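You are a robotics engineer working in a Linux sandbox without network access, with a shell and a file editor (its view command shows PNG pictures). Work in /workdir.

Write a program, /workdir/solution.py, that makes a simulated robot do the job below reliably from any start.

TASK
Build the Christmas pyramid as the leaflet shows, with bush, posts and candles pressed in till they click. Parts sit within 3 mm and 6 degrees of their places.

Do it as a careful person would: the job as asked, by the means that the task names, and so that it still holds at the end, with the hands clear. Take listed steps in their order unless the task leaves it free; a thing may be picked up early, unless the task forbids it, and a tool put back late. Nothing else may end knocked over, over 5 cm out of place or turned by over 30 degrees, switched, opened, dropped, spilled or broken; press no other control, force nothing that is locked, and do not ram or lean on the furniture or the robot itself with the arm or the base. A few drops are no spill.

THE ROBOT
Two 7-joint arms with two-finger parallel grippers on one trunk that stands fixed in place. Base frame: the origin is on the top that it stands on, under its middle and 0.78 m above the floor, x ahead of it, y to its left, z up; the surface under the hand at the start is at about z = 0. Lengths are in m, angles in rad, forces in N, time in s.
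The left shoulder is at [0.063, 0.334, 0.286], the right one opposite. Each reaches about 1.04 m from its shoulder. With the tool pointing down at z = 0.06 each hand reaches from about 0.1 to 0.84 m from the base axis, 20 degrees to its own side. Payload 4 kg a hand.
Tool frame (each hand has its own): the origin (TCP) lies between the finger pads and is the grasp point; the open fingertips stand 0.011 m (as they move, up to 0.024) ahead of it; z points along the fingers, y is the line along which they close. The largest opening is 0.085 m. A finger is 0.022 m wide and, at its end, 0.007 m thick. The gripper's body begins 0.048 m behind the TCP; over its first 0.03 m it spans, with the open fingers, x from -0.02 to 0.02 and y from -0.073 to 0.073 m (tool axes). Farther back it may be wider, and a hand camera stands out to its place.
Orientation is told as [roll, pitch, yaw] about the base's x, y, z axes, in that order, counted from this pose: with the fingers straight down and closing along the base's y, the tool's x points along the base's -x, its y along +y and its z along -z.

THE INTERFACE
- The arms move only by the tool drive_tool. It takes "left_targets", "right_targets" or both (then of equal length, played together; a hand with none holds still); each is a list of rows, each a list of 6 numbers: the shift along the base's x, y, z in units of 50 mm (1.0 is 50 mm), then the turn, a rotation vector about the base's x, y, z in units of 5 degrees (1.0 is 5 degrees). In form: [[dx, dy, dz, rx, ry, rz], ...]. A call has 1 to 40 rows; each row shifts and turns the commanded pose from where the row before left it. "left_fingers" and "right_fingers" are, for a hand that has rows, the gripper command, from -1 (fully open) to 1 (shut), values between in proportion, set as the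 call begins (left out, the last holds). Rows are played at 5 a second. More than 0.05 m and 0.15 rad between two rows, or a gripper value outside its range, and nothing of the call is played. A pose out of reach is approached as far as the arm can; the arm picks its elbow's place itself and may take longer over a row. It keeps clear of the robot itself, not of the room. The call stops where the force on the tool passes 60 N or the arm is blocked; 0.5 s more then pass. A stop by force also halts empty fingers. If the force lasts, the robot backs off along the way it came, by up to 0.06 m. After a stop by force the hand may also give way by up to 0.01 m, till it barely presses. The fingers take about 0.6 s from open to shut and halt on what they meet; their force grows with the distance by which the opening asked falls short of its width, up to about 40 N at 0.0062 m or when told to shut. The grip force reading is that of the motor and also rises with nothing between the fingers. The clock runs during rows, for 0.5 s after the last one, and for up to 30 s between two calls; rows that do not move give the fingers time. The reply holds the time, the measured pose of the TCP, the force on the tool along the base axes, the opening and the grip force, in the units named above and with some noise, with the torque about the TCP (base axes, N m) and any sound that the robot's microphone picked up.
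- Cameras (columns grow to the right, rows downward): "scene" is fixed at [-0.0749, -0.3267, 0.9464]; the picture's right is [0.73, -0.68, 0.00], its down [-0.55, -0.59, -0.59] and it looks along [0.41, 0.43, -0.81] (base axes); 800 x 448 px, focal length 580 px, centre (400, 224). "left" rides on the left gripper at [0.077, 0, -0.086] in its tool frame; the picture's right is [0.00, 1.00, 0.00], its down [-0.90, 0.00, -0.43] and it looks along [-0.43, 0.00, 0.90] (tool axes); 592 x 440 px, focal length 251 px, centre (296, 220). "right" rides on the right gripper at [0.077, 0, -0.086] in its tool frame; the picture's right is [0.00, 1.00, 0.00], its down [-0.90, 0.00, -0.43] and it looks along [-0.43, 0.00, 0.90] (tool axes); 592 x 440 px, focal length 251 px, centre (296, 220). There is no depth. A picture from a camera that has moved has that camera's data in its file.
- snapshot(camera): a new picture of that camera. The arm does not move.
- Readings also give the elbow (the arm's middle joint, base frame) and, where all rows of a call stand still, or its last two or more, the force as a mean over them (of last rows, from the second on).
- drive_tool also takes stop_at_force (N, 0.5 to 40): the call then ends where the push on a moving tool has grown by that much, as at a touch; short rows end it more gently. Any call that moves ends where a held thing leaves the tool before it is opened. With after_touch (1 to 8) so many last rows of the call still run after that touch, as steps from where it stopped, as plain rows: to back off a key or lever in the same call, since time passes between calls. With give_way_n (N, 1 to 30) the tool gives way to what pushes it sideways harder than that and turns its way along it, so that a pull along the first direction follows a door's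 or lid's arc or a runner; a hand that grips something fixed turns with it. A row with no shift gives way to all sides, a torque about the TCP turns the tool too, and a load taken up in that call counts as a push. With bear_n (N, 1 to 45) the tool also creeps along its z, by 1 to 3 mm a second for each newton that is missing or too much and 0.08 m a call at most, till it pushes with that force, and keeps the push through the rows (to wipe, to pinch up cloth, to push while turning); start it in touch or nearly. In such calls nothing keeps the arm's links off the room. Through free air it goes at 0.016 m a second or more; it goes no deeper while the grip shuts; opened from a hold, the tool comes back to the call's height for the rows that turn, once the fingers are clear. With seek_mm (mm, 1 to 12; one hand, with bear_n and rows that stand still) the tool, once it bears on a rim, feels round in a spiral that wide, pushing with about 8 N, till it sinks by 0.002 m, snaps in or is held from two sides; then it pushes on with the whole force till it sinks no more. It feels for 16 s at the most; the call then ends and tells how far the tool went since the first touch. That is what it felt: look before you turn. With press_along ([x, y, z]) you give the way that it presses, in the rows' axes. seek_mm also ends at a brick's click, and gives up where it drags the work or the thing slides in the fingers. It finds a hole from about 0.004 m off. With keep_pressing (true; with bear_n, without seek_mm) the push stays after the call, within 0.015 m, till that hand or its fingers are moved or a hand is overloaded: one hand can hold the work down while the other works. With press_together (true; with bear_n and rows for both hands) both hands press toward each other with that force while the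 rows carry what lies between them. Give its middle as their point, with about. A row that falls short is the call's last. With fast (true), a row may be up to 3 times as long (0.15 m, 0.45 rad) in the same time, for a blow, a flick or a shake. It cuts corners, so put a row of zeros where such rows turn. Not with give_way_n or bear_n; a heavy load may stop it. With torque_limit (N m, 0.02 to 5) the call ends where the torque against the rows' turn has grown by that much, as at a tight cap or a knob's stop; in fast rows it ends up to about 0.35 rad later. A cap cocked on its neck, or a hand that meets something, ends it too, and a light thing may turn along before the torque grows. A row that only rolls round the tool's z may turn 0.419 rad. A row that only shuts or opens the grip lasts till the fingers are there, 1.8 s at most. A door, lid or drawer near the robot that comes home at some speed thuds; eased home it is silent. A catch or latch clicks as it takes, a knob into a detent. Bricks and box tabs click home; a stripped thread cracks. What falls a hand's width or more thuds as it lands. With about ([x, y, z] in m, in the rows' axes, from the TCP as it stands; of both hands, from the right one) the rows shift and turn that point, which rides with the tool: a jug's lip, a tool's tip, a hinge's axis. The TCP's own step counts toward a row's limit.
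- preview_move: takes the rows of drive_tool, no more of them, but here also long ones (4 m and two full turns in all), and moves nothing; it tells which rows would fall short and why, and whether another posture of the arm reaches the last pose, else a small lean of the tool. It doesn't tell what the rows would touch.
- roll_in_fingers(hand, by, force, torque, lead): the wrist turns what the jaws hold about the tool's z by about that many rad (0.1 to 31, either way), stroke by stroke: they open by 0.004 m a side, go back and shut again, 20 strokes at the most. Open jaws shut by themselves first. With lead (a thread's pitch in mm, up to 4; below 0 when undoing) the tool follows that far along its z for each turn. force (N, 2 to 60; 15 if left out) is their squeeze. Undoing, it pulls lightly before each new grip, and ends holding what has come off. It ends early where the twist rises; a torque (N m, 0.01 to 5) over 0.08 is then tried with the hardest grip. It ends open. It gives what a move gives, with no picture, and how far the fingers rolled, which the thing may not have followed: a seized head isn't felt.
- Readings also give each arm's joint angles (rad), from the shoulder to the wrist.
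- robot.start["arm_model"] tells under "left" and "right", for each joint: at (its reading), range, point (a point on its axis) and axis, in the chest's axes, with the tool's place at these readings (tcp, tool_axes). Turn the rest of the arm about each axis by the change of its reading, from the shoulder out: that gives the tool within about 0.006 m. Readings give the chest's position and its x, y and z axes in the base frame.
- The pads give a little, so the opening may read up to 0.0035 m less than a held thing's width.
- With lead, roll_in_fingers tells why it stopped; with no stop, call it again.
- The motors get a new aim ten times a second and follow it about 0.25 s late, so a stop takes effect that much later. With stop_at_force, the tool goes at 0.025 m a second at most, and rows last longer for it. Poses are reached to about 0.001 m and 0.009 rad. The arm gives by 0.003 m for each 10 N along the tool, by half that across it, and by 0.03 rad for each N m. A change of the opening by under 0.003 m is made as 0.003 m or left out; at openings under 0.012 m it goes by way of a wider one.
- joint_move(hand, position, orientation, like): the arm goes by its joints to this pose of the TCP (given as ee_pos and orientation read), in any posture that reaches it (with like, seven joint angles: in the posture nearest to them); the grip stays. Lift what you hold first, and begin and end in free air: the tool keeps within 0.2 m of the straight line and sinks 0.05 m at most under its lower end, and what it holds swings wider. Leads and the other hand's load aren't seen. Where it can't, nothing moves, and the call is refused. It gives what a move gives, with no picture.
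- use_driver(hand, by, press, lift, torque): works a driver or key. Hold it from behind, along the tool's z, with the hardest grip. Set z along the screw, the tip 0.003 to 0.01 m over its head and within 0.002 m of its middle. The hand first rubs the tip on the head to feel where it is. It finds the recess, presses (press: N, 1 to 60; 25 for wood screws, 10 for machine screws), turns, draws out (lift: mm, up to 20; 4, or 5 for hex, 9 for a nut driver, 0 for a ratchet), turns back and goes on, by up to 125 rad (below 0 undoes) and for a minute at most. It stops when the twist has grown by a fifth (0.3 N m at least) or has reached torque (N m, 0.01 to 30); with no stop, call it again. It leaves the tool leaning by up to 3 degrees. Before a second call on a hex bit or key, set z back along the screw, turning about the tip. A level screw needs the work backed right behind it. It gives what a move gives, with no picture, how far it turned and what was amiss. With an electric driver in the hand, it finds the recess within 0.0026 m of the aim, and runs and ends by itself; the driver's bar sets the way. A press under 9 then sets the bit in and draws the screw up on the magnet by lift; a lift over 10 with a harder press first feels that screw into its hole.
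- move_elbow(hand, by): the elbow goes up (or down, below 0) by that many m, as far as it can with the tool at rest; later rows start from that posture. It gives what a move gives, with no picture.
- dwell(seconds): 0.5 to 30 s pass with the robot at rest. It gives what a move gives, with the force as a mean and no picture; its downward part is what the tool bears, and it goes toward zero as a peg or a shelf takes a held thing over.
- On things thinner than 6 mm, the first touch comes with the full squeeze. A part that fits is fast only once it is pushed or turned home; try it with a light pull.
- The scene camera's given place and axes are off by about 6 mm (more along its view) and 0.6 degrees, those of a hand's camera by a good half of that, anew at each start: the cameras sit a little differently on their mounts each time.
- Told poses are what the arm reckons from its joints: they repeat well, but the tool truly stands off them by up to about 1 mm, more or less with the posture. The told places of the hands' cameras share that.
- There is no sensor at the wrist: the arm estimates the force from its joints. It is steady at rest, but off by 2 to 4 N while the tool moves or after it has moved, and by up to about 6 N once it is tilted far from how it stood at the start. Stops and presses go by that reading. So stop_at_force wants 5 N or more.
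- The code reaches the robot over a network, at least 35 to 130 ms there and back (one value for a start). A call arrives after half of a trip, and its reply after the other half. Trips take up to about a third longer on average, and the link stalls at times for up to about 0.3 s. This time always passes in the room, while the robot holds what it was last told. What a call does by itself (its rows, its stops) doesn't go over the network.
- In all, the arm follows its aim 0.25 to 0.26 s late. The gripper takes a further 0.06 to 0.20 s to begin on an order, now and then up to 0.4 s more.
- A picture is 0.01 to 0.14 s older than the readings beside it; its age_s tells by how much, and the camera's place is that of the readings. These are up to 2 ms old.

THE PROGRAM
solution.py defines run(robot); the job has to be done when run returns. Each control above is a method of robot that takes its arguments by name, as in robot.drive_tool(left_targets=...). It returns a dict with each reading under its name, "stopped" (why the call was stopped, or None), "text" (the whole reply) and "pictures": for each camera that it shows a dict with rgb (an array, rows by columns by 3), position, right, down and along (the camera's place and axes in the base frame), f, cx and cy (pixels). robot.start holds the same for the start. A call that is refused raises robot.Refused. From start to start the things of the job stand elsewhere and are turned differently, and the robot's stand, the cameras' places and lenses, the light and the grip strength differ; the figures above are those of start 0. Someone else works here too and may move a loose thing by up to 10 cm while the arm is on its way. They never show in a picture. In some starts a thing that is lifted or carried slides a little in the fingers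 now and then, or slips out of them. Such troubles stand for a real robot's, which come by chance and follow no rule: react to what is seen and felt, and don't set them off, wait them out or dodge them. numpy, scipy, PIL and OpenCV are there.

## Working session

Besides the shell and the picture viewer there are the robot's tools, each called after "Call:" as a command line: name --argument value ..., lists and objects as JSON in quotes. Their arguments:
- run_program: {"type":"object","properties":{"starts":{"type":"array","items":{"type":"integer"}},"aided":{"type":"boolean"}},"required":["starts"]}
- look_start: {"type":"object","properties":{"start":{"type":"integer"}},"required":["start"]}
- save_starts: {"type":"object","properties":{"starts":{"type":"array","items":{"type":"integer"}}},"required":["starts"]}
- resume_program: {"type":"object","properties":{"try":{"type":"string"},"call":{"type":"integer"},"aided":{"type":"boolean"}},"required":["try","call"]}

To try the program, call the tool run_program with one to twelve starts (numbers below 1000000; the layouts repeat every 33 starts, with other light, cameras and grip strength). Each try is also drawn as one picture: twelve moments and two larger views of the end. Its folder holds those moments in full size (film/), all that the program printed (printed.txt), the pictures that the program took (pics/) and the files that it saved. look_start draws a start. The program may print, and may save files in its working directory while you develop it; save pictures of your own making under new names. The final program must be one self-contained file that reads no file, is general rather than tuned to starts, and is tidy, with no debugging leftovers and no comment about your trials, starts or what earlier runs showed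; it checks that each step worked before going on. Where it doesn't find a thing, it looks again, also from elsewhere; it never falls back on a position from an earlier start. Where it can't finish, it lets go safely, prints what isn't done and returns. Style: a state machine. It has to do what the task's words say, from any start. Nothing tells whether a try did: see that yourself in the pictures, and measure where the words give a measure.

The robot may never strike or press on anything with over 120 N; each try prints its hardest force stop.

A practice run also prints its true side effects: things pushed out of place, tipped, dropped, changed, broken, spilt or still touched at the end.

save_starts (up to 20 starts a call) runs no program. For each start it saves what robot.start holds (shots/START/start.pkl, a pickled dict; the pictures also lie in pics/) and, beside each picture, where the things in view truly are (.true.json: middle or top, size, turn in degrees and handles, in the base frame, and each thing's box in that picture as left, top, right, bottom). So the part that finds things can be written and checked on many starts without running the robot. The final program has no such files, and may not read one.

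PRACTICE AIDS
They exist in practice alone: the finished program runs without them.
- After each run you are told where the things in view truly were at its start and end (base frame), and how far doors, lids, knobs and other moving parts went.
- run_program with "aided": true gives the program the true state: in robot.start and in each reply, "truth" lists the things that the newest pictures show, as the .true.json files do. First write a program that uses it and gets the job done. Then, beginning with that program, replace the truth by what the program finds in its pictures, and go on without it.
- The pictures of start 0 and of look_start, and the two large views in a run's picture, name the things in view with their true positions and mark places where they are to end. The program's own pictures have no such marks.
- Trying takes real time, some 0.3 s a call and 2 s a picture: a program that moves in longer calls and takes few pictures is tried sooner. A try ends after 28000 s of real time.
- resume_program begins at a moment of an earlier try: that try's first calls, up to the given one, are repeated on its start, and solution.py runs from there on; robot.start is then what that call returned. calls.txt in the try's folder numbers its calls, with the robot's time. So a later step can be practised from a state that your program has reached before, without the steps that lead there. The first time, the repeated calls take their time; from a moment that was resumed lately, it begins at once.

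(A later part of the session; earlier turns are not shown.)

```bash
cd /workdir && cat src/60_hand.py src/70_plan.py
```

```text
# ---------------------------------------------------------------- the arms

GIVE = 0.44 * MM    # by which an arm yields to each newton


class Failed(Exception):
    """Something did not go as planned; the state machine takes it from there."""


class NoWay(Failed):
    """A hand cannot get to a pose."""


class Refusal(NoWay):
    """The robot has refused a call."""


class Link:
    """The robot, with its newest readings."""

    def __init__(self, robot):
        self.robot, self.readings = robot, dict(robot.start)
        self.clicked = False

    def call(self, control, **arguments):
        try:
            reply = getattr(self.robot, control)(**arguments)
        except self.robot.Refused as refusal:
            raise Refusal(f"{control} was refused: {refusal}") from refusal
        self.readings.update(reply)
        for sound in re.findall(r"snap|click|pop", str(reply.get("heard"))):
            self.clicked = sound != "pop"
        return reply


class Hand:
    """One arm with its gripper, its camera and the part that it holds."""

    def __init__(self, link, name):
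        self.link, self.name, self.side = link, name, 1 if name == "left" else -1
        self.arm = Kinematics(link.readings["arm_model"][name], np.array(link.readings["chest position"]))
        self.mount = Mount()
        self.other = self.load = self.grip = None
        self.parking = pose((0.30, 0.63 * self.side, 0.33), tool_turn(math.pi + 0.5 * self.side))
        self.parked_links = self.links(self.arm.best(self.parking)[0])

    def reading(self, key):
        return np.array(self.link.readings[f"{self.name}_{key}"], float)

    @property
    def tool(self):
        return pose(self.reading("ee_pos"), Rotation.from_euler("xyz", self.reading("orientation")).as_matrix() @ DOWN)

    @property
    def joints(self):
        return self.reading("joint angles")

    @property
    def opening(self):
        return float(self.reading("grip_width"))

    @property
    def shape(self):
        return hand_shape(half_mm(self.opening))

    @property
    def held(self):
        """The pose of the part in the fingers."""
        return self.tool @ self.grip

    @property
    def has_lost_load(self):
        return self.load is not None and self.opening < 2 * MM

    def links(self, joints):
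        """The arm and the hand as ample capsules: two ends and a radius each."""
        elbow, wrist, tool = self.arm.forward(joints)
        return [(self.arm.shoulder, elbow, 0.08), (elbow, wrist, 0.08), (wrist, carry(tool, -0.06 * Z), 0.1)]

    def call(self, control, **arguments):
        reply = self.link.call(control, **arguments)
        if self.load:
            self.load.place = self.held
            if reply.get("stopped"):
                self.link.call("dwell", seconds=1.0)
            if self.has_lost_load:
                raise Failed(f"the {self.load.kind.name} slipped out")
        return reply

    def drive(self, moves, **options):
        """Plays moves of a shift and a turn each, one in a row, and lets the arm settle."""
        rows = np.array([*moves, np.zeros(6)]) / np.repeat([0.05, 5 * DEG], 3)
        return self.call("drive_tool", **{f"{self.name}_targets": rows.tolist()}, **options)

    def step(self, shift, spin=(0, 0, 0), speed=0.12, **options):
        """Shifts and turns the tool in a straight line."""
        count = max(np.linalg.norm(shift) / (0.2 * speed), np.linalg.norm(spin) / 0.1)
        count = min(39, max(1, math.ceil(count)))
        return self.drive([np.r_[shift, spin] / count] * count, **options)

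    def move(self, goal, speed=0.12, **options):
        for _ in range(2):
            stopped = self.step(*np.split(difference(self.tool, goal), 2), speed, **options)["stopped"]
            if stopped or gap(self.tool, goal)[0] < 1.5 * MM:
                break
        self.expect(goal)

    def follow(self, tools):
        """Passes through tool poses that lie close together."""
        self.drive([difference(a, b) for a, b in itertools.pairwise([self.tool, *tools])], stop_at_force=12)
        self.expect(tools[-1])

    def sink(self, direction, way, force=4.0):
        """Feels forward in short strides until a force builds up or a click sounds, and leaves no push behind."""
        start, idle, clicked = self.tool[:3, 3], self.reading("wrist_force"), self.link.clicked
        asked = lag = 0.0
        while asked < way - 0.1 * MM and lag < force * GIVE and self.link.clicked == clicked:
            stride = min(4.5 * MM, way - asked)
            if self.step(stride * direction, speed=0.025)["stopped"]:
                raise Failed(f"the {self.name} hand was stopped")
            asked += stride
            lag = asked - (self.tool[:3, 3] - start) @ direction
            log('    sink', asked * 1000, 'lag', lag * 1000, self.reading('wrist_force') - idle, detail=True)  #dev
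            if (idle - self.reading("wrist_force")) @ direction > force + 4:
                break
        if lag > 1.2 * MM:
            self.step(-(lag - 0.3 * MM) * direction, speed=0.05)

    def move_joints(self, goal, joints):
        """Goes straight from joint angles to joint angles; a swing that is too wide for one call is halved."""
        path = np.array([self.arm.forward(posture)[2][:3, 3] for posture in np.linspace(self.joints, joints, 9)])
        ends = path[[0, -1]]
        if segment_distance(path, *ends).max() > 0.17 or path[:, 2].min() < ends[:, 2].min() - 0.04:
            middle = (self.joints + joints) / 2
            self.move_joints(self.arm.forward(middle)[2], middle)
            self.move_joints(goal, joints)
            return
        self.call("joint_move", hand=self.name, position=goal[:3, 3].tolist(), like=joints.tolist(),
                  orientation=roll_pitch_yaw(goal[:3, :3] @ DOWN))
        self.expect(goal)

    def expect(self, goal):
        distance, angle = gap(self.tool, goal)
        if distance > 4 * MM or angle > 2.5 * DEG:
            raise NoWay(f"the {self.name} hand ended {distance / MM:.0f} mm and {angle / DEG:.0f} degrees short")

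    def shut(self):
        self.drive([np.zeros(6)] * 2, **{f"{self.name}_fingers": 1.0})

    def open(self, opening):
        for _ in range(2):
            self.drive([np.zeros(6)] * 2, **{f"{self.name}_fingers": float(np.clip(1 - 2 * opening / WIDEST, -1, 1))})
            if abs(self.opening - opening) < 3.5 * MM:
                return
        raise Failed(f"the {self.name} fingers are blocked")

    def look(self):
        picture = self.call("snapshot", camera=self.name)["pictures"][self.name]
        loads = [hand.load.body for hand in (self, self.other) if hand.load]
        return View(picture, self.mount, self.opening, [*loads, (self.other.shape, self.other.tool)])


# ---------------------------------------------------------------- the leaflet's steps, and ways to grip

@dataclass
class Step:
    kind: Kind
    parent: Kind
    seats: list         # poses in the parent's frame
    depth: float        # the way from the first touch to the seat
    clicks: bool = False
    droop: float = 0.0  # by which the part sags in its seat once it is let go

    def resting(self, parent, number):
        return parent.place @ self.seats[number] @ pose(rotation=turn(Y * self.droop))


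def seat(x, y, z, yaw=0.0):
    return pose(np.array([x, y, z]) * MM, turn(Z * yaw))


SHOULDER, TIP = 152.5 * MM, 176 * MM    # heights on the spindle
STEPS = {step.kind: step for step in (
    Step(BUSH, FOOT, [seat(0, 0, 20)], 8 * MM, clicks=True),
    Step(SPINDLE, FOOT, [seat(0, 0, 23)], 20 * MM),
    Step(TURNTABLE, SPINDLE, [seat(0, 0, 25, math.pi)], 151 * MM),
    Step(SPRUCE, TURNTABLE, [seat(*at, 6) for at in SPRUCE_RINGS], 6 * MM),
    Step(POST, FOOT, [seat(*at, 20) for at in POST_SOCKETS], 10 * MM, clicks=True),
    Step(BEAM, FOOT, [seat(0, 0, 152, math.pi / 2)], 47 * MM),
    Step(CANDLE, FOOT, [seat(*at, 20) for at in CANDLE_CUPS], 11 * MM, clicks=True),
    Step(HUB, SPINDLE, [pose(SHOULDER * Z)], TIP - SHOULDER),
    Step(VANE, HUB, [shifted(frame, 6 * MM * Z) for frame in VANE_SOCKETS], 12 * MM, droop=4.7 * DEG))}
THREADED = (TURNTABLE, BEAM, HUB)   # these go over the spindle


@dataclass(eq=False)
class Grasp:
    tool: np.ndarray    # in the part's frame
    point: np.ndarray
    width: float
    cost: float
    firm: bool = True   # good enough to fit the part with, not only to move it


def pinch(point, width, reach, pitches, cost=0.0, yaws=(0,), roll=0, firm=True):
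    """Grasps on a point of a part, with the fingertips `reach` mm beyond it."""
    point, grasps = np.array(point) * MM, []
    for yaw, pitch in itertools.product(yaws, pitches):
        rotation = turn(X * roll * DEG) @ tool_turn(yaw * DEG, pitch * DEG)
        tool = pose(point + (reach * MM - fingertip(width * MM)) * rotation[:, 2], rotation)
        grasps.append(Grasp(tool, point, width * MM, cost + abs(pitch) / 30, firm))
    return grasps


def pokes(site, point, pitches):
    """Ways to set the shut fingertips on a point in the room, as grasps on the thing at a site."""
    grasps, back = [], inverse(site.place)
    for yaw, pitch in itertools.product(steps(8, 1) * 2 * math.pi if site.thing.kind.folds else (0,), pitches):
        rotation = tool_turn(yaw, pitch * DEG)
        lowest = np.array([-11 * MM * np.sign(pitch), 0, fingertip(0)])
        grasps.append(Grasp(back @ pose(point - rotation @ lowest, rotation), carry(back, point), 0.0, abs(pitch) / 15))
    return grasps


def blade_edges(place):
    """The lower and the higher edge of a vane's blade, near its end."""
    return sorted(carry(place @ BLADE_FRAME, MM * np.array([(80, 20, 0), (80, -20, 0)])), key=lambda point: point[2])


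SLANTS = (0, 12, -12, 25, -25, 40, -40, 55, -55)
STEEP = (48, -48, 55, -55, 62, -62)     # for raising a part that lies
ACROSS = (90, -90, 70, -70, 110, -110)  # for moving it as it lies
UNDER = (125, -125, 135, -135)          # for a part that lies upside down


def along(*spots):
    """Grasps for moving a slim part as it lies, each at a height on it and with its width there."""
    return [grasp for rank, (height, width) in enumerate(spots)
            for grasp in pinch((0, 0, height), width, 4, ACROSS[:2], 0.3 * rank, firm=False)
            + pinch((0, 0, height), width, 1.5, ACROSS[2:], 0.3 * rank, firm=False)]


GRASPS = {
    BUSH: pinch((0, 0, 17), 19.8, 6, (0,))
    + pinch((0, 0, 19), 19.8, 3, SLANTS[1:5], 0.5)
    + pinch((0, 0, 12.5), 19.8, 0.5, STEEP, firm=False)
    + pinch((0, 0, 10.5), 19.8, 0.5, UNDER, firm=False)
    + along((11.5, 19.8)),
    SPINDLE: pinch((0, 0, 120), 7.6, 15, SLANTS)
    + pinch((0, 0, 75), 7.6, -1.5, STEEP, 1.0)
    + along((70, 7.6), (42, 7.6), (105, 7.6), (12, 7.6)),
    TURNTABLE: pinch((0, 0, 21), 20, 4, (50, 58, -42), yaws=(0, 60))
    + pinch((0, 0, 20), 20, 9, (0,), yaws=(0, 30, 60, 90)),
    SPRUCE: pinch((0, 0, 26), 22.4, 7, SLANTS)
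    + pinch((0, 0, 26), 22.4, 2.5, STEEP, 1.0)
    + along((21, 24), (32, 22.4), (8, 25), (-1, 16.8)),
    POST: pinch((0, 0, 100), 16, 15, (0,))
    + pinch((0, 0, 105), 16, 8, SLANTS[1:], 0.5)
    + pinch((0, 0, 100), 16, 0, STEEP, 1.0)
    + pinch((0, 0, 70), 15, 0, STEEP, 2.0)
    + along((72, 15), (48, 15.5), (96, 15.5), (20, 17), (122, 17)),
    BEAM: pinch((0, 0, 7), 26, 4, (0,))
    + pinch((0, 0, 7), 26, 1.5, (0, 12, -12), 0.5)
    + pinch((30, 0, 7), 26, 4, (0,), 0.8, (0, 180))
    + pinch((0, 0, 9), 26, 1.5, SLANTS[3:7], 0.5)
    + pinch((60, 0, 7), 26, 1.5, (0, 12, -12), 1.0, (0, 180), firm=False),
    CANDLE: pinch((0, 0, 45), 13.6, 15, (0,))
    + pinch((0, 0, 48), 13.6, 6, SLANTS[1:], 0.7)
    + pinch((0, 0, 42), 13.6, -1.5, STEEP, 1.0)
    + along((33, 13.6), (56, 13.6), (8, 13.6)),
    HUB: pinch((0, 0, 28), 17.2, 7, (0,), yaws=(0, 30))
    + pinch((0, 0, 30), 17.2, 4, SLANTS[1:5], 0.7)
    + pinch((0, 0, 29), 17.2, 4, STEEP[:2], 1.0, (0, 30), firm=False)
    + pinch((0, 0, 3), 58, 5, ACROSS[:1] + UNDER[:1], 1.0, (0, 15, 30, 45), firm=False),
    VANE: pinch((14, 0, 18.5), 7.9, 4, SLANTS[:5], 0, (0, 180))
    + pinch((14, 0, 18.5), 7.9, 1.5, SLANTS[:7], 0.5, (0, 180))
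    + pinch((35, 0, 19.3), 28, 4, SLANTS[:7], 1.0, (0, 180), 30, firm=False)
    + pinch((85, 0, 19.3), 42, 2, SLANTS[:3], 2.0, (0, 180), 30, firm=False)
    + [grasp for roll, width in ((50, 13.4), (68, 13.2), (87, 11.4))
       for grasp in pinch((17, 0, 18.5), width, 3.5, SLANTS[:3], 2.0, (0, 180), roll, firm=False)]
    + pinch((0, 0, 5), 7.8, 1.5, UNDER + (145, -145), 0, (0, 180), firm=False)
    + pinch((0, 0, 4), 7.8, 4, (180,), -4, (0, 180), firm=False),
}


# ---------------------------------------------------------------- choosing a hand, a grasp and where they go

BACK = 0.05         # how far from a part a hand comes in and draws off


@dataclass(eq=False)
class Site:
    """A place where a thing is or could be put."""
    thing: Thing
    place: np.ndarray
    rise: float = 0.025     # how far straight up the hand has to be free
    seat: int = None
    cost: float = 0.0
    steady: bool = True     # it stays as it is put there


@dataclass(order=True)
class Stance:
    """One way for a hand to stand at a site; its opening and its way off are set once it has been judged."""
    cost: float
    site: Site = field(compare=False)
    place: np.ndarray = field(compare=False)
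    tool: np.ndarray = field(compare=False)
    opening: float = field(compare=False, default=None)
    away: np.ndarray = field(compare=False, default=None)


@dataclass
class Plan:
    hand: Hand
    grasp: Grasp
    take: Stance
    put: Stance


def likenesses(kind, place):
    """The poses that look like this one; of a round part that lies, the first has a level y axis."""
    if not kind.folds and place[2, 2] < 0.9:
        place = place @ pose(rotation=turn(Z * math.atan2(place[2, 1], place[2, 0])))
    return [place @ spin for spin in kind.turns()]


class Stances:
    """The stances for one hand and grasp, cheapest first, each judged only when its turn comes."""

    def __init__(self, planner, hand, grasp, sites):
        self.planner, self.world, self.hand, self.grasp, self.sites = planner, planner.world, hand, grasp, sites
        self.queue = None

    @property
    def bound(self):
        return 0.0 if self.queue is None else self.queue[0].cost if self.queue else math.inf

    @property
    def best(self):
        return self.queue[0] if self.queue and self.queue[0].away is not None else None

    def advance(self):
        if self.queue is None:
            self.queue = sorted(self.reachable())
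            return
        stance = heapq.heappop(self.queue)
        choice = min(self.ways_in(stance), key=lambda way: way[0], default=None)
        if choice:
            stance.cost, stance.opening, stance.away = stance.cost + choice[0], *choice[1:]
            heapq.heappush(self.queue, stance)

    def cheapest(self):
        while self.bound < math.inf and not self.best:
            self.advance()
        return self.best

    def reachable(self):
        for site in self.sites:
            for place in likenesses(site.thing.kind, site.place):
                tool = place @ self.grasp.tool
                across = -self.hand.side * tool[1, 3]
                if tool[2, 2] < -0.35 and across < 0.22 and self.world.height(jaws_shape(half_mm(self.grasp.width)), tool) > 1.2 * MM:
                    joints, cost = self.hand.arm.best(tool)
                    if cost < 8:
                        cost += site.cost + 0.1 * abs(joints - self.hand.joints).max() + 0.8 * (1 + tool[2, 2])
                        yield Stance(cost + self.planner.distrust(self.hand, tool), site, place, tool)

    def room(self, stance, opening, offsets):
        shape, least = hand_shape(half_mm(opening)), math.inf
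        for offset in offsets:
            tool = shifted(stance.tool, offset)
            least = min(least, self.world.clearance(shape, tool, self.hand.other.parked_links, stance.site.thing))
            if least < 1.5 * MM or self.world.height(shape, tool) < 1.2 * MM:
                return 0.0
        return least

    def clears_part(self, stance, opening, away):
        shape, part = hand_shape(half_mm(opening)), [(stance.site.thing.kind.shape, stance.place)]
        return all(nearness(shape, shifted(stance.tool, d * away), part) > 0.8 * MM for d in (0, 0.006, 0.013, 0.022, 0.035))

    def ways_in(self, stance):
        """The openings and directions that have room at a stance, each with what its nearness to things costs."""
        tool, arm, rise = stance.tool, self.hand.arm, stance.site.rise
        least = self.room(stance, self.grasp.width, [s * Z for s in (0, rise, *np.arange(0.012, rise, 0.025), rise + 0.03)])
        joints = arm.best(tool)[0]
        if not least or self.world.forearm_room(self.hand, joints) < 0.01:
            return
        if any(arm.nearest(shifted(tool, by), joints) is None for by in (-BACK * tool[:3, 2], (rise + 0.05) * Z)):
            return
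        other_arm = self.hand.other.parked_links
        robot = min(self.world.robot_room(hand_shape(20), shifted(tool, up * Z), other_arm) for up in (0, 0.1))
        if robot < 4 * MM:
            return
        for slack in (8 * MM, 5 * MM, 3 * MM) if self.grasp.width else (0.0,):
            opening = self.grasp.width + 2 * slack
            for away in (Z, -tool[:3, 2]) if tool[2, 2] > -0.99 else (-tool[:3, 2],):
                room = min(least, self.room(stance, opening, [d * away for d in (0, 0.015, 0.03, BACK)]))
                if room and self.clears_part(stance, opening, away):
                    cost = 3 * max(0.0, 1 - room / 0.012) ** 2 + 1.5 * max(0.0, 1 - robot / 0.05) + 60 * (8 * MM - slack)
                    yield cost, opening, away
                    if room >= min(least, 0.008):
                        return


class Planner:
    """Finds ways to move parts; it grows wary of stances that went wrong."""

    def __init__(self, world):
        self.world, self.failures = world, []

    def distrust(self, hand, tool):
        return 2.0 * sum(other is hand and bool(np.less(gap(tool, failed), (0.025, 0.35)).all())
                         for other, failed in self.failures)

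    def seats(self, thing):
        """The free seats for a part; those that keep a rotor balanced cost less."""
        step = STEPS[thing.kind]
        taken = [t.seat for t in self.world.fitted(thing.kind)]
        sites = [Site(thing, self.world.first(step.parent).place @ place, step.depth + 0.01, number)
                 for number, place in enumerate(step.seats) if number not in taken]
        for site in sites if step.parent is HUB else ():
            site.cost = 0.7 * np.linalg.norm(sum(step.seats[number][:3, 0] for number in [site.seat, *taken]))
        return sites

    def spare_sites(self, thing, attitudes=None):
        """Free places on the mat at which a part can be set down to be gripped anew."""
        world, kind = self.world, thing.kind
        slab, place = world.mat
        half = slab.solids[0].outline.max(0) - 0.04
        spots = carry(place, list(itertools.product(np.arange(-half[0], half[0], 0.02), np.arange(-half[1], half[1], 0.02), [0])))
        cloud = np.concatenate([carry(where, shape.sparse) for shape, where in world.bodies(thing)])
        room = np.array([(np.linalg.norm(level(cloud - spot), axis=1) - 0.3 * cloud[:, 2]).min() for spot in spots])
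        room = np.minimum(room, np.minimum(world.zone_room(spots) - 0.04, 0.12)) - 0.3 * np.maximum(0, 0.24 - spots[:, 0])
        sites = []
        for _ in range(5):
            spot, cost = spots[room.argmax()], 10 * (0.12 - room.max())
            room[np.linalg.norm(spots - spot, axis=1) < 0.08] = -1
            for rank, (roll, pitch) in enumerate(kind.spares if attitudes is None else attitudes):
                for yaw in (0,) if (roll, pitch) == (0, 0) and not kind.folds else steps(8, 1) * 2 * math.pi / max(kind.folds, 1):
                    lying = laid(kind.shape, rest_turn(yaw, roll, pitch), spot)
                    if nearness(kind.shape, lying, world.bodies(thing)) > 0.012:
                        sites.append(Site(thing, lying, cost=cost + 2 * rank + 2 * max(0.0, lying[0, 2]),
                                          steady=(roll, pitch) in kind.rests))
        return sites

    def move(self, takes, puts, active, limit=12.0, grasps=None):
        """The cheapest plan that takes a part from one of some sites to one of some others."""
        grasps = grasps or [grasp for grasp in GRASPS[takes[0].thing.kind] if grasp.firm or puts[0].seat is None]
        ways = [(grasp.cost + 0.7 * (hand is not active), *(Stances(self, hand, grasp, sites) for sites in (takes, puts)))
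                for grasp in grasps for hand in self.world.hands]
        while True:
            cost, take, put = min(((c + t.bound + p.bound, t, p) for c, t, p in ways), key=lambda way: way[0])
            if cost > limit:
                return None
            if take.best and put.best:
                log('cost', cost, take.best.cost, put.best.cost, detail=True)  #dev
                return Plan(take.hand, take.grasp, take.best, put.best)
            (take if not take.best and (put.best or take.bound <= put.bound) else put).advance()

    def fit(self, take, active):
        """A plan that takes a part straight to a seat."""
        return self.move([take], self.seats(take.thing), active)

    def set_down(self, take, active, spare, then=None):
        """A plan that sets a part down at one of some sites from which there is a way on."""
        for _ in range(10):
            plan = spare and self.move([take], spare, active, 20.0)
            if not plan or not then or then(plan.put.site, plan.hand):
                return plan
            spare.remove(plan.put.site)
        return None

    def regrip(self, take, active):
        return self.set_down(take, active, self.spare_sites(take.thing), self.fit)

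    def right(self, take, active):
        """A plan that leaves an overturned part more nearly the right way up."""
        kind = take.thing.kind
        better = [a for a in kind.spares + kind.tips if lean_of(rest_turn(0, *a)) < lean_of(take.place) - 30 * DEG]
        return self.set_down(take, active, self.spare_sites(take.thing, better))

    def flatten(self, take, active):
        """A plan that presses on the raised edge of a fallen vane's blade, if that has room to come down."""
        low, high = blade_edges(take.place)
        if take.thing.kind is not VANE or not 35 * DEG < lean_of(take.place) < 100 * DEG or high[2] - low[2] < 6 * MM:
            return None
        landing = low + math.dist(low, high) * unit(level(high - low)) + 5 * MM * Z
        landing = landing + np.outer((-0.035, -0.015, 0.01), take.place[:3, 0])
        if min(shape.distance(carry(inverse(where), landing)).min() for shape, where in self.world.bodies(take.thing)) < 9 * MM:
            return None
        return self.poke(take, high + 8 * MM * Z, (0, 20, 35), active)

    def swivel(self, take, active):
        """A plan that moves an overturned part, as it lies, to where it can be flattened or righted."""
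        rest = min(take.thing.kind.rests, key=lambda a: abs(lean_of(rest_turn(0, *a)) - lean_of(take.place)))
        return self.set_down(take, active, self.spare_sites(take.thing, [rest]),
                             lambda site, hand: self.flatten(site, hand) or self.right(site, hand))

    def make_room(self, take, active):
        """A plan that takes away a loose part which keeps the hands from this one."""
        world, thing, everything = self.world, take.thing, self.world.things

        def ways(without):
            world.things = [t for t in everything if t not in without]
            count = sum(bool(self.stance(hand, grasp, [take])) for grasp in GRASPS[thing.kind] for hand in world.hands)
            world.things = everything
            return count

        near = sorted((t for t in everything if t.kind in STEPS and not t.parent and t is not thing),
                      key=lambda t: nearness(thing.kind.shape, thing.place, [t.body], 0.2))[:3]
        at_present = ways(())
        for blockers in (*itertools.combinations(near, 1), *itertools.combinations(near, 2), near):
            for blocker in blockers if ways(blockers) > at_present else ():
                aside = [site for site in self.spare_sites(blocker) if math.dist(site.place[:3, 3], thing.middle) > 0.15]
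                plan = self.set_down(self.site_of(blocker), active, aside)
                if plan:
                    return plan
        return None

    def site_of(self, thing):
        return Site(thing, thing.place, self.world.way_out(thing))

    def next_move(self, things, active):
        """A plan that fits one of these loose parts, or else brings that nearer."""
        takes, ways = [self.site_of(thing) for thing in things], (self.flatten, self.regrip, self.right, self.swivel, self.make_room)
        detours = (way(take, active) for way in ways for take in takes)
        return self.move(takes, self.seats(things[0]), active) or next(filter(None, detours), None)

    def poke(self, site, point, pitches, active):
        """A plan that brings shut fingertips to a point over a thing."""
        sites = [replace(site, rise=0.025)]
        return self.move(sites, sites, active, 20.0, pokes(site, point, pitches))

    def stance(self, hand, grasp, sites):
        return Stances(self, hand, grasp, sites).cheapest()
```

```bash
cd /workdir && cat src/80_job.py
```

```text
# ---------------------------------------------------------------- the job

class State(enum.Enum):
    SURVEY = enum.auto()        # look over the whole table
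    SEARCH = enum.auto()        # look round one spot
    FIND = enum.auto()          # bring the list of parts up to date from those pictures
    CHOOSE = enum.auto()        # plan the leaflet's next step
    APPROACH = enum.auto()      # hover over the part and measure it
    FLATTEN = enum.auto()       # lay a vane that lies on its blade's edge flat
    GRASP = enum.auto()
    ALIGN = enum.auto()         # carry it over its seat and measure both, with the other hand looking on
    INSERT = enum.auto()
    SET_DOWN = enum.auto()      # put it on the mat, to be gripped anew
    RELEASE = enum.auto()
    CHECK = enum.auto()         # see that it sits in its seat
    PRESS = enum.auto()         # press on a part that has not clicked yet
    SQUARE = enum.auto()        # turn the turntable or the hub back to where the leaflet has it
    INSPECT = enum.auto()       # look round the finished pyramid
    RECOVER = enum.auto()
    FINISH = enum.auto()
    END = enum.auto()


SURVEY_SPOTS = [(0.23, 0.57, 0), (0.40, 0.52, 10), (0.40, 0.32, 10), (0.40, 0.10, 10), (0.25, 0.08, 0)]
HOPS = np.concatenate([[0 * X], 1.1 * MM * circle(8)[[0, 4, 2, 6, 1, 5, 3, 7]], 2.1 * MM * circle(12)])
LEEWAYS = (0.0, 0.008, 0.016, 0.025, 0.04, 0.06, 0.1)   # by which a hand may reach in among the clutter for a part
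HOVER = 0.02    # the height over its seat's mouth at which a part is measured
MOST_SECONDS, MOST_MISHAPS, MOST_DETOURS, MOST_SEARCHES = 3300, 40, 12, 4


class Job:
    def __init__(self, robot):
        self.link = Link(robot)
        self.hands = [Hand(self.link, name) for name in HANDS]
        self.hands[0].other, self.hands[1].other = self.hands[::-1]
        self.world = World(self.hands)
        self.planner = Planner(self.world)
        self.hand = self.hands[0]       # the one that works; the other is parked or looks on
        self.watched = False
        self.plan = self.part = None
        self.stance = None              # while the fingers are round a part
        self.views, self.box, self.spot = [], None, None
        self.mishaps, self.mirages = [], []
        self.surveys = self.searches = self.approaches = self.tries = self.detours = self.squarings = 0
        self.inspected = False

    @property
    def strain(self):
        """The share of its patience that the job has used up."""
        return max(self.link.readings["t"] / MOST_SECONDS, len(self.mishaps) / MOST_MISHAPS, self.detours / MOST_DETOURS)

    @property
    def quitting(self):
        return self.strain >= 1

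    def run(self, state=State.SURVEY):
        while state is not State.END:
            checkpoint(self, state)  #dev
            try:
                state = getattr(self, "on_" + (state if self.strain < 1.1 else State.FINISH).name.lower())()
            except Failed as trouble:
                print(f"{state.name.lower()}: {trouble}")
                log('FAILED', state.name, trouble)  #dev
                self.mishaps.append(state)
                state = State.RECOVER

    # ------------------------------------------------------------ moving and looking

    def park(self, hand):
        self.watched = False
        if gap(hand.tool, hand.parking)[0] > 0.02:
            go(self.world, hand, hand.parking)

    def use(self, hand):
        self.park(hand.other)
        self.hand = hand

    def look_from(self, tools):
        views = []
        for tool in tools:
            try:
                go(self.world, self.hand, tool)
            except NoWay as trouble:
                log('skipped view', trouble)  #dev
                continue
            views.append(self.hand.look())
        return views

    def look_round(self, point, distance, stride):
        self.use(self.hand)
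        if len(ring(self.world, self.hand, point, distance)) < 5:
            self.use(min(self.hands, key=lambda hand: math.dist(hand.arm.shoulder, point)))
        self.views = self.look_from(ring(self.world, self.hand, point, distance)[::stride])
        self.box, self.spot = around(point, 0.2), None

    def calibrate_camera(self):
        foot, mount = self.world.first(FOOT), self.hand.mount
        views = self.look_from(ring(self.world, self.hand, foot.middle, 0.35))
        if len(views) < 4:
            raise Failed("too few views of the foot")
        foot.place = calibrate(mount, views, FOOT.shape, foot.place)
        spots = carry(foot.place, 0.04 * circle(40) + 0.02 * Z)
        colours = np.concatenate([view.lookup(view.rgb, view.project(spots)) for view in views])
        mount.cast[:2] = np.median(tones(colours), 0)[:2] - FOOT_TONE
        mount.known = True
        log('calibrated', self.hand.name, len(views), eul(mount.error), eul(foot.place), mount.cast, min(refine(FOOT.shape, foot.place, [v], [.001] * 6, slacks=(1, 1, .8)).score for v in views))  #dev

    def call_onlooker(self):
        """Brings the other hand to where it sees the held part from the side."""
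        seated = self.goal() @ inverse(self.hand.grip)
        for tool in side_views(self.world, self.hand, [seated, shifted(seated, BACK * self.plan.put.away)])[:4]:
            try:
                travel(self.world, self.hand.other, tool)
            except NoWay as trouble:
                log('no side view', trouble)  #dev
                continue
            self.watched = True
            log('onlooker', tooleul(tool), detail=True)  #dev
            return

    def side_view(self):
        """The onlooker's picture, in a list that is empty if there is no onlooker."""
        views = [self.hand.other.look()] if self.watched else []
        for view in views:
            register(self.world, view)
        return views

    def track_host(self, views):
        """Measures the spindle or the rotor that the held part is to go on."""
        world, kind = self.world, self.part.kind
        host = SPINDLE if kind in THREADED else STEPS[kind].parent
        if host is SPINDLE:
            return track_spindle(world, views)
        return host is FOOT or track_rotor(world, world.first(host), views)

    # ------------------------------------------------------------ fitting a part

    def goal(self):
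        """The seat's pose, turned as the plan has the part go in."""
        kind, put = self.part.kind, self.plan.put
        place = self.world.first(STEPS[kind].parent).place @ STEPS[kind].seats[put.site.seat]
        if not kind.folds:
            return spun_like(place, put.place)
        return min(likenesses(kind, place), key=lambda like: gap(like, put.place)[1])

    def off_plan(self):
        """Whether the hand would stand elsewhere at the seat than where it is known to have room."""
        return not np.less(gap(self.goal() @ inverse(self.hand.grip), self.plan.put.tool), (6 * MM, 4.5 * DEG)).all()

    def replan(self, to_seat=True):
        """Finds a way to put the part as it is now held into a seat, or else on the mat."""
        self.use(self.hand)
        planner, grasp = self.planner, replace(self.plan.grasp, tool=inverse(self.hand.grip))
        choices = [planner.spare_sites, planner.seats][:1 + grasp.firm][::-1 if to_seat and not self.quitting else 1]
        put = next(filter(None, (planner.stance(self.hand, grasp, sites(self.part)) for sites in choices)), None)
        if not put:
            raise Failed(f"no place to put the {self.part.kind.name}")
        self.plan = Plan(self.hand, grasp, self.plan.take, put)
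        log('REPLAN', put.site.seat, put.cost, tooleul(put.tool))  #dev
        return State.SET_DOWN if put.site.seat is None else State.ALIGN

    def steer(self, place):
        """Brings the held part's lower end to a pose more finely than the arm's own steps."""
        hand, tilt = self.hand, np.zeros(3)
        hand.move(place @ inverse(hand.grip), 0.06)
        for _ in range(3):
            miss = level(place[:3, 3] - hand.held[:3, 3])
            log('  miss', miss * 1000, detail=True)  #dev
            if np.linalg.norm(miss) < 0.4 * MM:
                break
            lever = hand.held[2, 3] - hand.tool[2, 3]
            spin = np.cross(Z, miss) / lever
            if np.linalg.norm(miss) > 0.7 * MM or np.linalg.norm(tilt + spin) > 1.6 * DEG or abs(lever) > 0.07:
                hand.step(miss)
            else:
                hand.step(np.zeros(3), spin)
                tilt += spin

    def work_in(self, way, spare=2 * MM):
        """Lowers the held part by a vector, or to within `spare` of that; where it stands on a rim, it tries beside."""
        hand, down = self.hand, unit(way)
        end, last = hand.tool[:3, 3] + way, HOPS[0]
        for hop in HOPS[:21 if self.tries else 9]:
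            if hop.any():
                hand.drive([np.r_[-2.5 * MM * down, 0, 0, 0], np.r_[hop - last, 0, 0, 0]])
            hand.sink(down, (end - hand.tool[:3, 3]) @ down)
            log('  in', np.linalg.norm(way) * 1000, 'hop', hop[:2] * 1000, 'left', (end - hand.tool[:3, 3]) @ down * 1000, 'off', (hand.held[:3, 3] - self.goal()[:3, 3]) * 1000, detail=not hop.any() and (end - hand.tool[:3, 3]) @ down < spare)  #dev
            if (end - hand.tool[:3, 3]) @ down < spare or self.link.clicked:
                return
            if not hop.any(): show('blocked', hand.look(), [(self.part.kind.shape, hand.held)], (), hand.held[:3, 3]); log('  truth', truth_of(self.link, self.part))  #dev
            last = hop
        raise Failed(f"the {self.part.kind.name} does not go in")

    def thread(self, goal):
        """Passes the held part over the spindle's tip and shoulder."""
        spindle = self.world.first(SPINDLE).place
        self.steer(pose(carry(spindle, (TIP + 3 * MM) * Z), goal[:3, :3]))
        self.work_in(-11 * MM * spindle[:3, 2])
        self.work_in(-(TIP - SHOULDER - 3 * MM) * spindle[:3, 2])

    def reach_in(self, stance, tool):
        self.hand.move(shifted(tool, 0.03 * stance.away))
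        self.stance = stance
        self.hand.move(tool, 0.05, stop_at_force=12)

    def let_go(self):
        stance, self.stance, self.hand.load = self.stance, None, None
        self.hand.open(stance.opening)
        self.hand.move(shifted(self.hand.tool, BACK * stance.away), 0.06)

    def count_as_fitted(self):
        part, step = self.part, STEPS[self.part.kind]
        part.parent, part.seat = self.world.first(step.parent), self.plan.put.site.seat
        part.place = step.resting(part.parent, part.seat)
        if part.kind in (TURNTABLE, HUB):
            part.place = spun_like(part.place, self.hand.tool @ self.hand.grip)
        part.fast = step.clicks and self.link.clicked

    def askew(self):
        """By how much the part's full rotor is turned from where the leaflet has it."""
        rotor = self.part.parent
        if rotor.kind not in THREADED or len(self.world.fitted(self.part.kind)) < self.part.kind.count:
            return 0.0
        wanted = self.world.first(FOOT).place @ STEPS[rotor.kind].seats[0]
        return wrap(yaw_of(rotor.place) - yaw_of(wanted), 2 * math.pi / rotor.kind.folds)

    def undone(self):
        """The parts that are not known to be home, in the leaflet's order."""
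        home = {kind: sum(t.fast or not step.clicks for t in self.world.fitted(kind)) for kind, step in STEPS.items()}
        return [kind for kind in STEPS for _ in range(kind.count - home[kind])]

    # ------------------------------------------------------------ states

    def on_survey(self):
        world, self.views = self.world, []
        aside, yaw = (0.04 * math.sin(2.1 * self.surveys) * (X + Y), math.pi + 0.4 * math.sin(1.3 * self.surveys))
        self.surveys += 1
        for hand in sorted(self.hands, key=lambda hand: hand is not self.hand):
            self.use(hand)
            self.views += self.look_from([pose(aside + (x, y * hand.side, 0.3), tool_turn(yaw, pitch * DEG))
                                          for x, y, pitch in SURVEY_SPOTS])
            if not world.first(FOOT):
                fits = search(FOOT, self.views, (0.2, 0.55, -0.3, 0.35), world)
                log('foot', [f.score for f in fits[:2]])  #dev
                if fits and fits[0].score > 0.2:
                    world.add(FOOT, min(likenesses(FOOT, fits[0].place), key=lambda place: abs(yaw_of(place))))
            if world.first(FOOT) and not hand.mount.known:
                self.calibrate_camera()
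        if not all(hand.mount.known for hand in self.hands):
            raise Failed("the foot has not been seen by both hands")
        foot = world.first(FOOT).place
        if not world.mat:
            world.mat = find_mat(self.views, foot)
            world.fence()
        self.box, self.spot = (0.03, 0.62, foot[1, 3] - 0.55, foot[1, 3] + 0.6), None
        return State.FIND

    def on_search(self):
        self.look_round(self.spot, 0.3, 2)
        return State.FIND

    def on_inspect(self):
        self.inspected = True
        self.look_round(self.world.first(FOOT).middle + 0.1 * Z, 0.3, 1)
        return State.FIND

    def on_find(self):
        world = self.world
        review_fitted(world, self.views)
        for thing in review_loose(world, [t for t in world.things if not t.parent and t.kind is not FOOT], self.views):
            world.remove(thing)
        leads = find_missing(world, self.views, self.box, self.mirages)
        self.views = []
        if self.quitting or not any(world.missing(kind) for kind in STEPS):
            return State.CHOOSE
        self.searches += 1
        if self.searches > MOST_SEARCHES:
            return State.CHOOSE
        self.spot = next(iter(leads + [t.middle for t in world.things if t.doubted]), None)
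        return State.SEARCH if self.spot is not None and self.searches % 2 else State.SURVEY

    def on_choose(self):
        world, undone = self.world, self.undone()
        world.fence()
        if self.quitting or not undone:
            return State.FINISH if self.quitting or self.inspected else State.INSPECT
        kind = undone[0]
        self.part = next((t for t in world.fitted(kind) if STEPS[kind].clicks and not t.fast), None)
        if self.part:
            return State.PRESS
        loose = world.loose(kind)
        if not loose:
            return State.SURVEY if self.searches <= MOST_SEARCHES else State.FINISH
        in_the_way = [t for t in loose if np.linalg.norm(level(t.middle - world.first(FOOT).middle)) < 0.11]
        near_clutter = any(world.zone_room(carry(t.place, kind.shape.sparse)).min() < 0.04 for t in loose)
        for leeway in LEEWAYS if near_clutter else LEEWAYS[:1]:
            world.fence(leeway)
            self.plan = self.planner.next_move(in_the_way[:1] or loose, self.hand)
            if self.plan:
                break
        else:
            world.fence()
            self.spot = loose[self.searches % len(loose)].middle
            self.searches += 1
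            print(f"no way to take a {kind.name} to its place")
            return State.SEARCH if self.searches <= MOST_SEARCHES else State.FINISH
        self.part, self.tries = self.plan.take.site.thing, 0
        p = self.plan; log('PLAN', kind.name, p.hand.name, 'seat', p.put.site.seat, 'cost', p.take.cost, p.put.cost, 'grasp', tooleul(p.grasp.tool), 'take', tooleul(p.take.tool), round(p.take.opening * 1000), 'put', tooleul(p.put.tool), round(p.put.opening * 1000))  #dev
        return State.APPROACH

    def on_approach(self):
        world, take, grasp, part = self.world, self.plan.take, self.plan.grasp, self.part
        self.use(self.plan.hand)
        self.hand.open(take.opening)
        self.approaches += 1
        point, place, views = carry(take.place, grasp.point), take.place, []
        for last, leeway in ((False, (15 * MM, 25 * DEG)), (True, (5 * MM, 7 * DEG))):
            hover = shifted(place @ grasp.tool, BACK * take.away)
            if last:
                go(world, self.hand, hover)
                views.append(self.hand.look())
            else:
                views = self.look_from(viewpoints(world, self.hand, hover, point, [part], 1))
            if not views:
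                continue
            fit = locate(part.kind, place, views, world, occluders(world, part))
            log('close', fit.score, fit.count, 'moved', eul(inverse(take.place) @ fit.place), truth_of(self.link, Thing(part.kind, fit.place)), detail=fit.score > 0.55)  #dev
            show('close', views[-1], [(part.kind.shape, fit.place)], occluders(world, part))  #dev
            if fit.score < (0.38 if last else 0.3) and (last or fit.count > 50):
                self.spot = part.middle
                self.mirages.append((part.kind, part.place))
                world.remove(part)
                raise Failed(f"the {part.kind.name} is not where it was")
            if fit.score > 0.5 or last:
                part.place = place = fit.place if part.kind.folds else spun_like(fit.place, take.place)
            if not np.less(gap(place @ grasp.tool, take.tool), leeway).all():
                log('replanning', gap(place @ grasp.tool, take.tool))  #dev
                if self.approaches > 1:
                    self.planner.failures.append((self.hand, take.tool))
                return State.CHOOSE
        near = [t for t in world.things if not t.parent and t.kind is not FOOT and t is not part and math.dist(t.middle, point) < 0.08]
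        review_loose(world, near, views)
        self.approaches = 0
        return State.GRASP if grasp.width else State.FLATTEN

    def on_flatten(self):
        hand, part, (low, high) = self.hand, self.part, blade_edges(self.part.place)
        width, outward = math.dist(low, high), unit(level(high - low))
        angles = np.linspace(math.asin((high - low)[2] / width), 3.5 * MM / width, 14)
        arc = [low + width * (math.cos(angle) * outward + math.sin(angle) * Z) - 2 * MM * outward for angle in angles]
        log('FLATTEN', hand.name, tooleul(hand.tool), eul(self.part.place), truth_of(self.link, self.part))  #dev
        self.detours, self.spot = self.detours + 1, part.middle
        self.world.remove(part)
        hand.move(part.place @ self.plan.grasp.tool, 0.05, stop_at_force=12)
        try:
            hand.follow([shifted(hand.tool, point - carry(part.place, self.plan.grasp.point)) for point in arc])
        except NoWay:
            self.world.stands.append((VANE_HOLDER.shape, pose(arc[-1] - 4 * MM * Z)))
        hand.step(BACK * Z)
        return State.SEARCH

    def on_grasp(self):
        hand, part, grasp = self.hand, self.part, self.plan.grasp
        tool = part.place @ grasp.tool
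        lack = 1 * MM - self.world.height(jaws_shape(half_mm(grasp.width)), tool)
        self.reach_in(self.plan.take, shifted(tool, max(0.0, lack) * Z))
        off = inverse(tool) @ hand.tool
        hand.shut()
        log('grasped', hand.opening * 1000, 'of', grasp.width * 1000, eul(off), hand.reading('wrist_force'), detail=True)  #dev
        if abs(hand.opening - grasp.width + 0.5 * MM) > 3.5 * MM:
            raise Failed(f"the fingers missed the {part.kind.name}")
        hand.grip = inverse(grasp.tool @ pose(off[:3, 3] * (1, 0, 1), turn(rotvec(off) * Y)))
        hand.load, self.stance = part, None
        hand.step(self.world.way_out(part) * Z, speed=0.06)
        return State.SET_DOWN if self.plan.put.site.seat is None else State.ALIGN

    def on_align(self):
        world, hand, kind = self.world, self.hand, self.part.kind
        step = STEPS[kind]

        def above(height):
            return self.goal() @ pose((step.depth + height) * Z) @ inverse(hand.grip)

        hosts = world.all(step.parent) + world.all(BUSH) + world.all(SPINDLE) * (kind in THREADED)
        tools = viewpoints(world, hand, above(HOVER), carry(self.goal(), step.depth * Z), hosts, 1 + (self.tries > 0))
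        views = self.look_from(tools) or self.look_from([above(HOVER + 0.04)])
        if views and not track_foot(world, views):
            views += self.look_from(ring(world, hand, world.first(FOOT).middle, 0.4)[::3])
            track_foot(world, views)
        if self.off_plan():
            return self.replan()
        go(world, hand, above(HOVER))
        views.append(hand.look())
        if not track_foot(world, views):
            raise Failed("the foot is not seen")
        if self.off_plan():
            return self.replan()
        self.call_onlooker()
        side = self.side_view()
        if not self.track_host(views + side):
            raise Failed(f"the {kind.name}'s seat is not seen")
        fit = fit_grip(world, hand, views[-1:] + side, self.plan.grasp.point)
        for v in views[-1:] + side: show('grip', v, [(kind.shape, fit.place)], occluders(world, self.part))  #dev
        if not side: log('UNWATCHED', fit.score)  #dev
        if fit.score < 0.35:
            raise Failed(f"the {kind.name} is not seen in the fingers")
        hand.grip = inverse(hand.tool) @ fit.place
        self.part.place = fit.place
        return self.replan() if self.off_plan() else State.INSERT

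    def on_insert(self):
        hand, kind, goal = self.hand, self.part.kind, self.goal()
        step, axis, self.link.clicked = STEPS[kind], goal[:3, 2], False
        if kind in (TURNTABLE, BEAM):
            self.thread(goal)
        if kind is not TURNTABLE:
            self.steer(goal @ pose((0.018 if kind is BEAM else step.depth + 3 * MM) * Z))
        way = goal[:3, 3] - 1.5 * MM * axis - hand.held[:3, 3]
        self.work_in(way if kind is TURNTABLE else way @ axis * axis, 1.5 * MM + min(0.45 * step.depth, 5 * MM))
        if step.clicks and not self.link.clicked:
            hand.sink(-axis, 0.02, force=28 if hand.tool[2, 2] < -0.95 else 16)
            log('  pressed', self.link.clicked, (hand.held[:3, 3] - goal[:3, 3]) * 1000, detail=self.link.clicked)  #dev
        return State.RELEASE

    def on_set_down(self):
        hand, put = self.hand, self.plan.put
        self.detours += 1
        go(self.world, hand, shifted(put.place, 0.025 * Z) @ inverse(hand.grip))
        hand.move(shifted(put.place, 0.015 * Z) @ inverse(hand.grip), 0.05, stop_at_force=12)
        hand.sink(-Z, 0.016, force=3)
        self.part.place, self.stance = put.place, put
        self.let_go()
        if put.site.steady:
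            return State.CHOOSE
        self.spot = level(self.part.middle)
        self.world.remove(self.part)
        return State.SEARCH

    def on_release(self):
        self.count_as_fitted()
        self.plan.put.tool, self.stance = inverse(self.part.parent.place) @ self.hand.tool, self.plan.put
        self.searches, self.detours, self.squarings, self.inspected = 0, 0, 0, False
        self.let_go()
        self.part.fast &= self.link.clicked
        return State.CHECK

    def on_check(self):
        world, part = self.world, self.part
        views = [self.hand.look(), *self.side_view()]
        for again in (False, True):
            if again:
                views += self.look_from(viewpoints(world, self.hand, self.hand.tool, part.middle, [part], 2))
            if part.parent.kind in THREADED:
                track_rotor(world, part.parent, views)
            if in_seat(world, part, views) or part.fast:
                log('FITTED', part.kind.name, part.seat, truth_of(self.link, part), 'askew', self.askew() / DEG)  #dev
                return State.SQUARE if abs(self.askew()) > 3 * DEG and self.squarings < 2 else State.CHOOSE
        part.doubted, self.spot = True, part.middle
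        raise Failed(f"the {part.kind.name} is not seen in its seat")

    def on_press(self):
        part = self.part
        top = carry(part.place, part.kind.shape.skin[:, 2].max() * Z)
        self.plan = self.planner.poke(Site(part, part.place), top + 6 * MM * Z, (0,), self.hand)
        if self.plan:
            self.use(self.plan.hand)
            go(self.world, self.hand, shifted(self.plan.take.tool, BACK * Z))
            self.hand.shut()
            self.hand.move(self.plan.take.tool, 0.05, stop_at_force=12)
            self.link.clicked = False
            self.hand.sink(-Z, 0.034, force=46)
            log('  top press', self.link.clicked, (self.hand.tool[:3, 3] - self.plan.take.tool[:3, 3]) * 1000)  #dev
            part.fast = self.link.clicked
            self.hand.move(shifted(self.plan.take.tool, 0.03 * Z))
        if not part.fast:
            part.parent = part.seat = None
            raise Failed(f"the {part.kind.name} did not click")
        part.place = STEPS[part.kind].resting(part.parent, part.seat)
        return State.CHOOSE

    def on_square(self):
        world, hand, rotor, put = self.world, self.hand, self.part.parent, self.plan.put
        self.squarings += 1
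        angle, centre, tool = -self.askew(), rotor.place[:3, 3], rotor.place @ put.tool
        turns = [np.r_[0, 0, 0, angle * share * Z] for share in np.linspace(0, 1, 2 + int(abs(angle) / (2.5 * DEG)))]
        tools, shape = [nudge(tool, by, centre) for by in turns], hand_shape(half_mm(put.opening))
        fixed = [t.body for t in world.things if t is not rotor and t.parent is not rotor]
        log('SQUARE', angle / DEG)  #dev
        if any(hand.arm.nearest(t, hand.joints) is None or nearness(shape, t, fixed) < 2 * MM
               or world.zone_room(carry(t, shape.sparse)).min() < 0 for t in tools):
            return State.CHOOSE
        go(world, hand, shifted(tool, BACK * put.away))
        self.reach_in(put, tool)
        hand.shut()
        hand.follow(tools[1:])
        world.shift(rotor, nudge(rotor.place, turns[-1], centre))
        self.let_go()
        return State.CHECK

    def on_recover(self):
        world, hand, failed = self.world, self.hand, self.mishaps[-1]
        if not world.mat:
            return State.FINISH if self.quitting or self.surveys > MOST_SEARCHES else State.SURVEY
        if hand.has_lost_load:
            hand.load, self.spot = None, level(self.part.middle)
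            if failed is State.INSERT:
                self.count_as_fitted()
                self.part.doubted = True
            else:
                world.remove(self.part)
            hand.step(BACK * Z, speed=0.06)
        if hand.load:
            self.tries += 1
            if self.tries > 1:
                self.planner.failures.append((hand, self.plan.put.tool))
            if world.room(hand, hand.tool) < 0.012:
                hand.step(world.way_out(self.part) * Z, speed=0.05)
            return self.replan(self.tries < 4)
        if self.stance:
            self.let_go()
        elif world.room(hand, hand.tool) < 1 * MM:
            hand.step(0.03 * Z, speed=0.05)
        if failed in (State.APPROACH, State.GRASP) and self.spot is None:
            self.planner.failures.append((self.plan.hand, self.plan.take.tool))
        return State.CHOOSE if self.spot is None or self.quitting else State.SEARCH

    def on_finish(self):
        hand, undone = self.hand, self.undone()
        try:
            if hand.load and not hand.has_lost_load:
                hand.sink(-Z, self.world.height(*hand.load.body), force=3)
                hand.load = None
                hand.open(hand.opening + 0.012)
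                hand.step(BACK * Z, speed=0.06)
            hand.load = None
            self.park(hand)
            self.park(hand.other)
        except Failed as trouble:
            print(f"finish: {trouble}")
        faults = [kind.name for kind in undone] + [f"{t.kind.name} (not seen in its seat)" for t in self.world.things if t.doubted]
        print("not done: " + ", ".join(faults) if faults else "the pyramid is built")
        return State.END


def run(robot):
    Job(robot).run()
```

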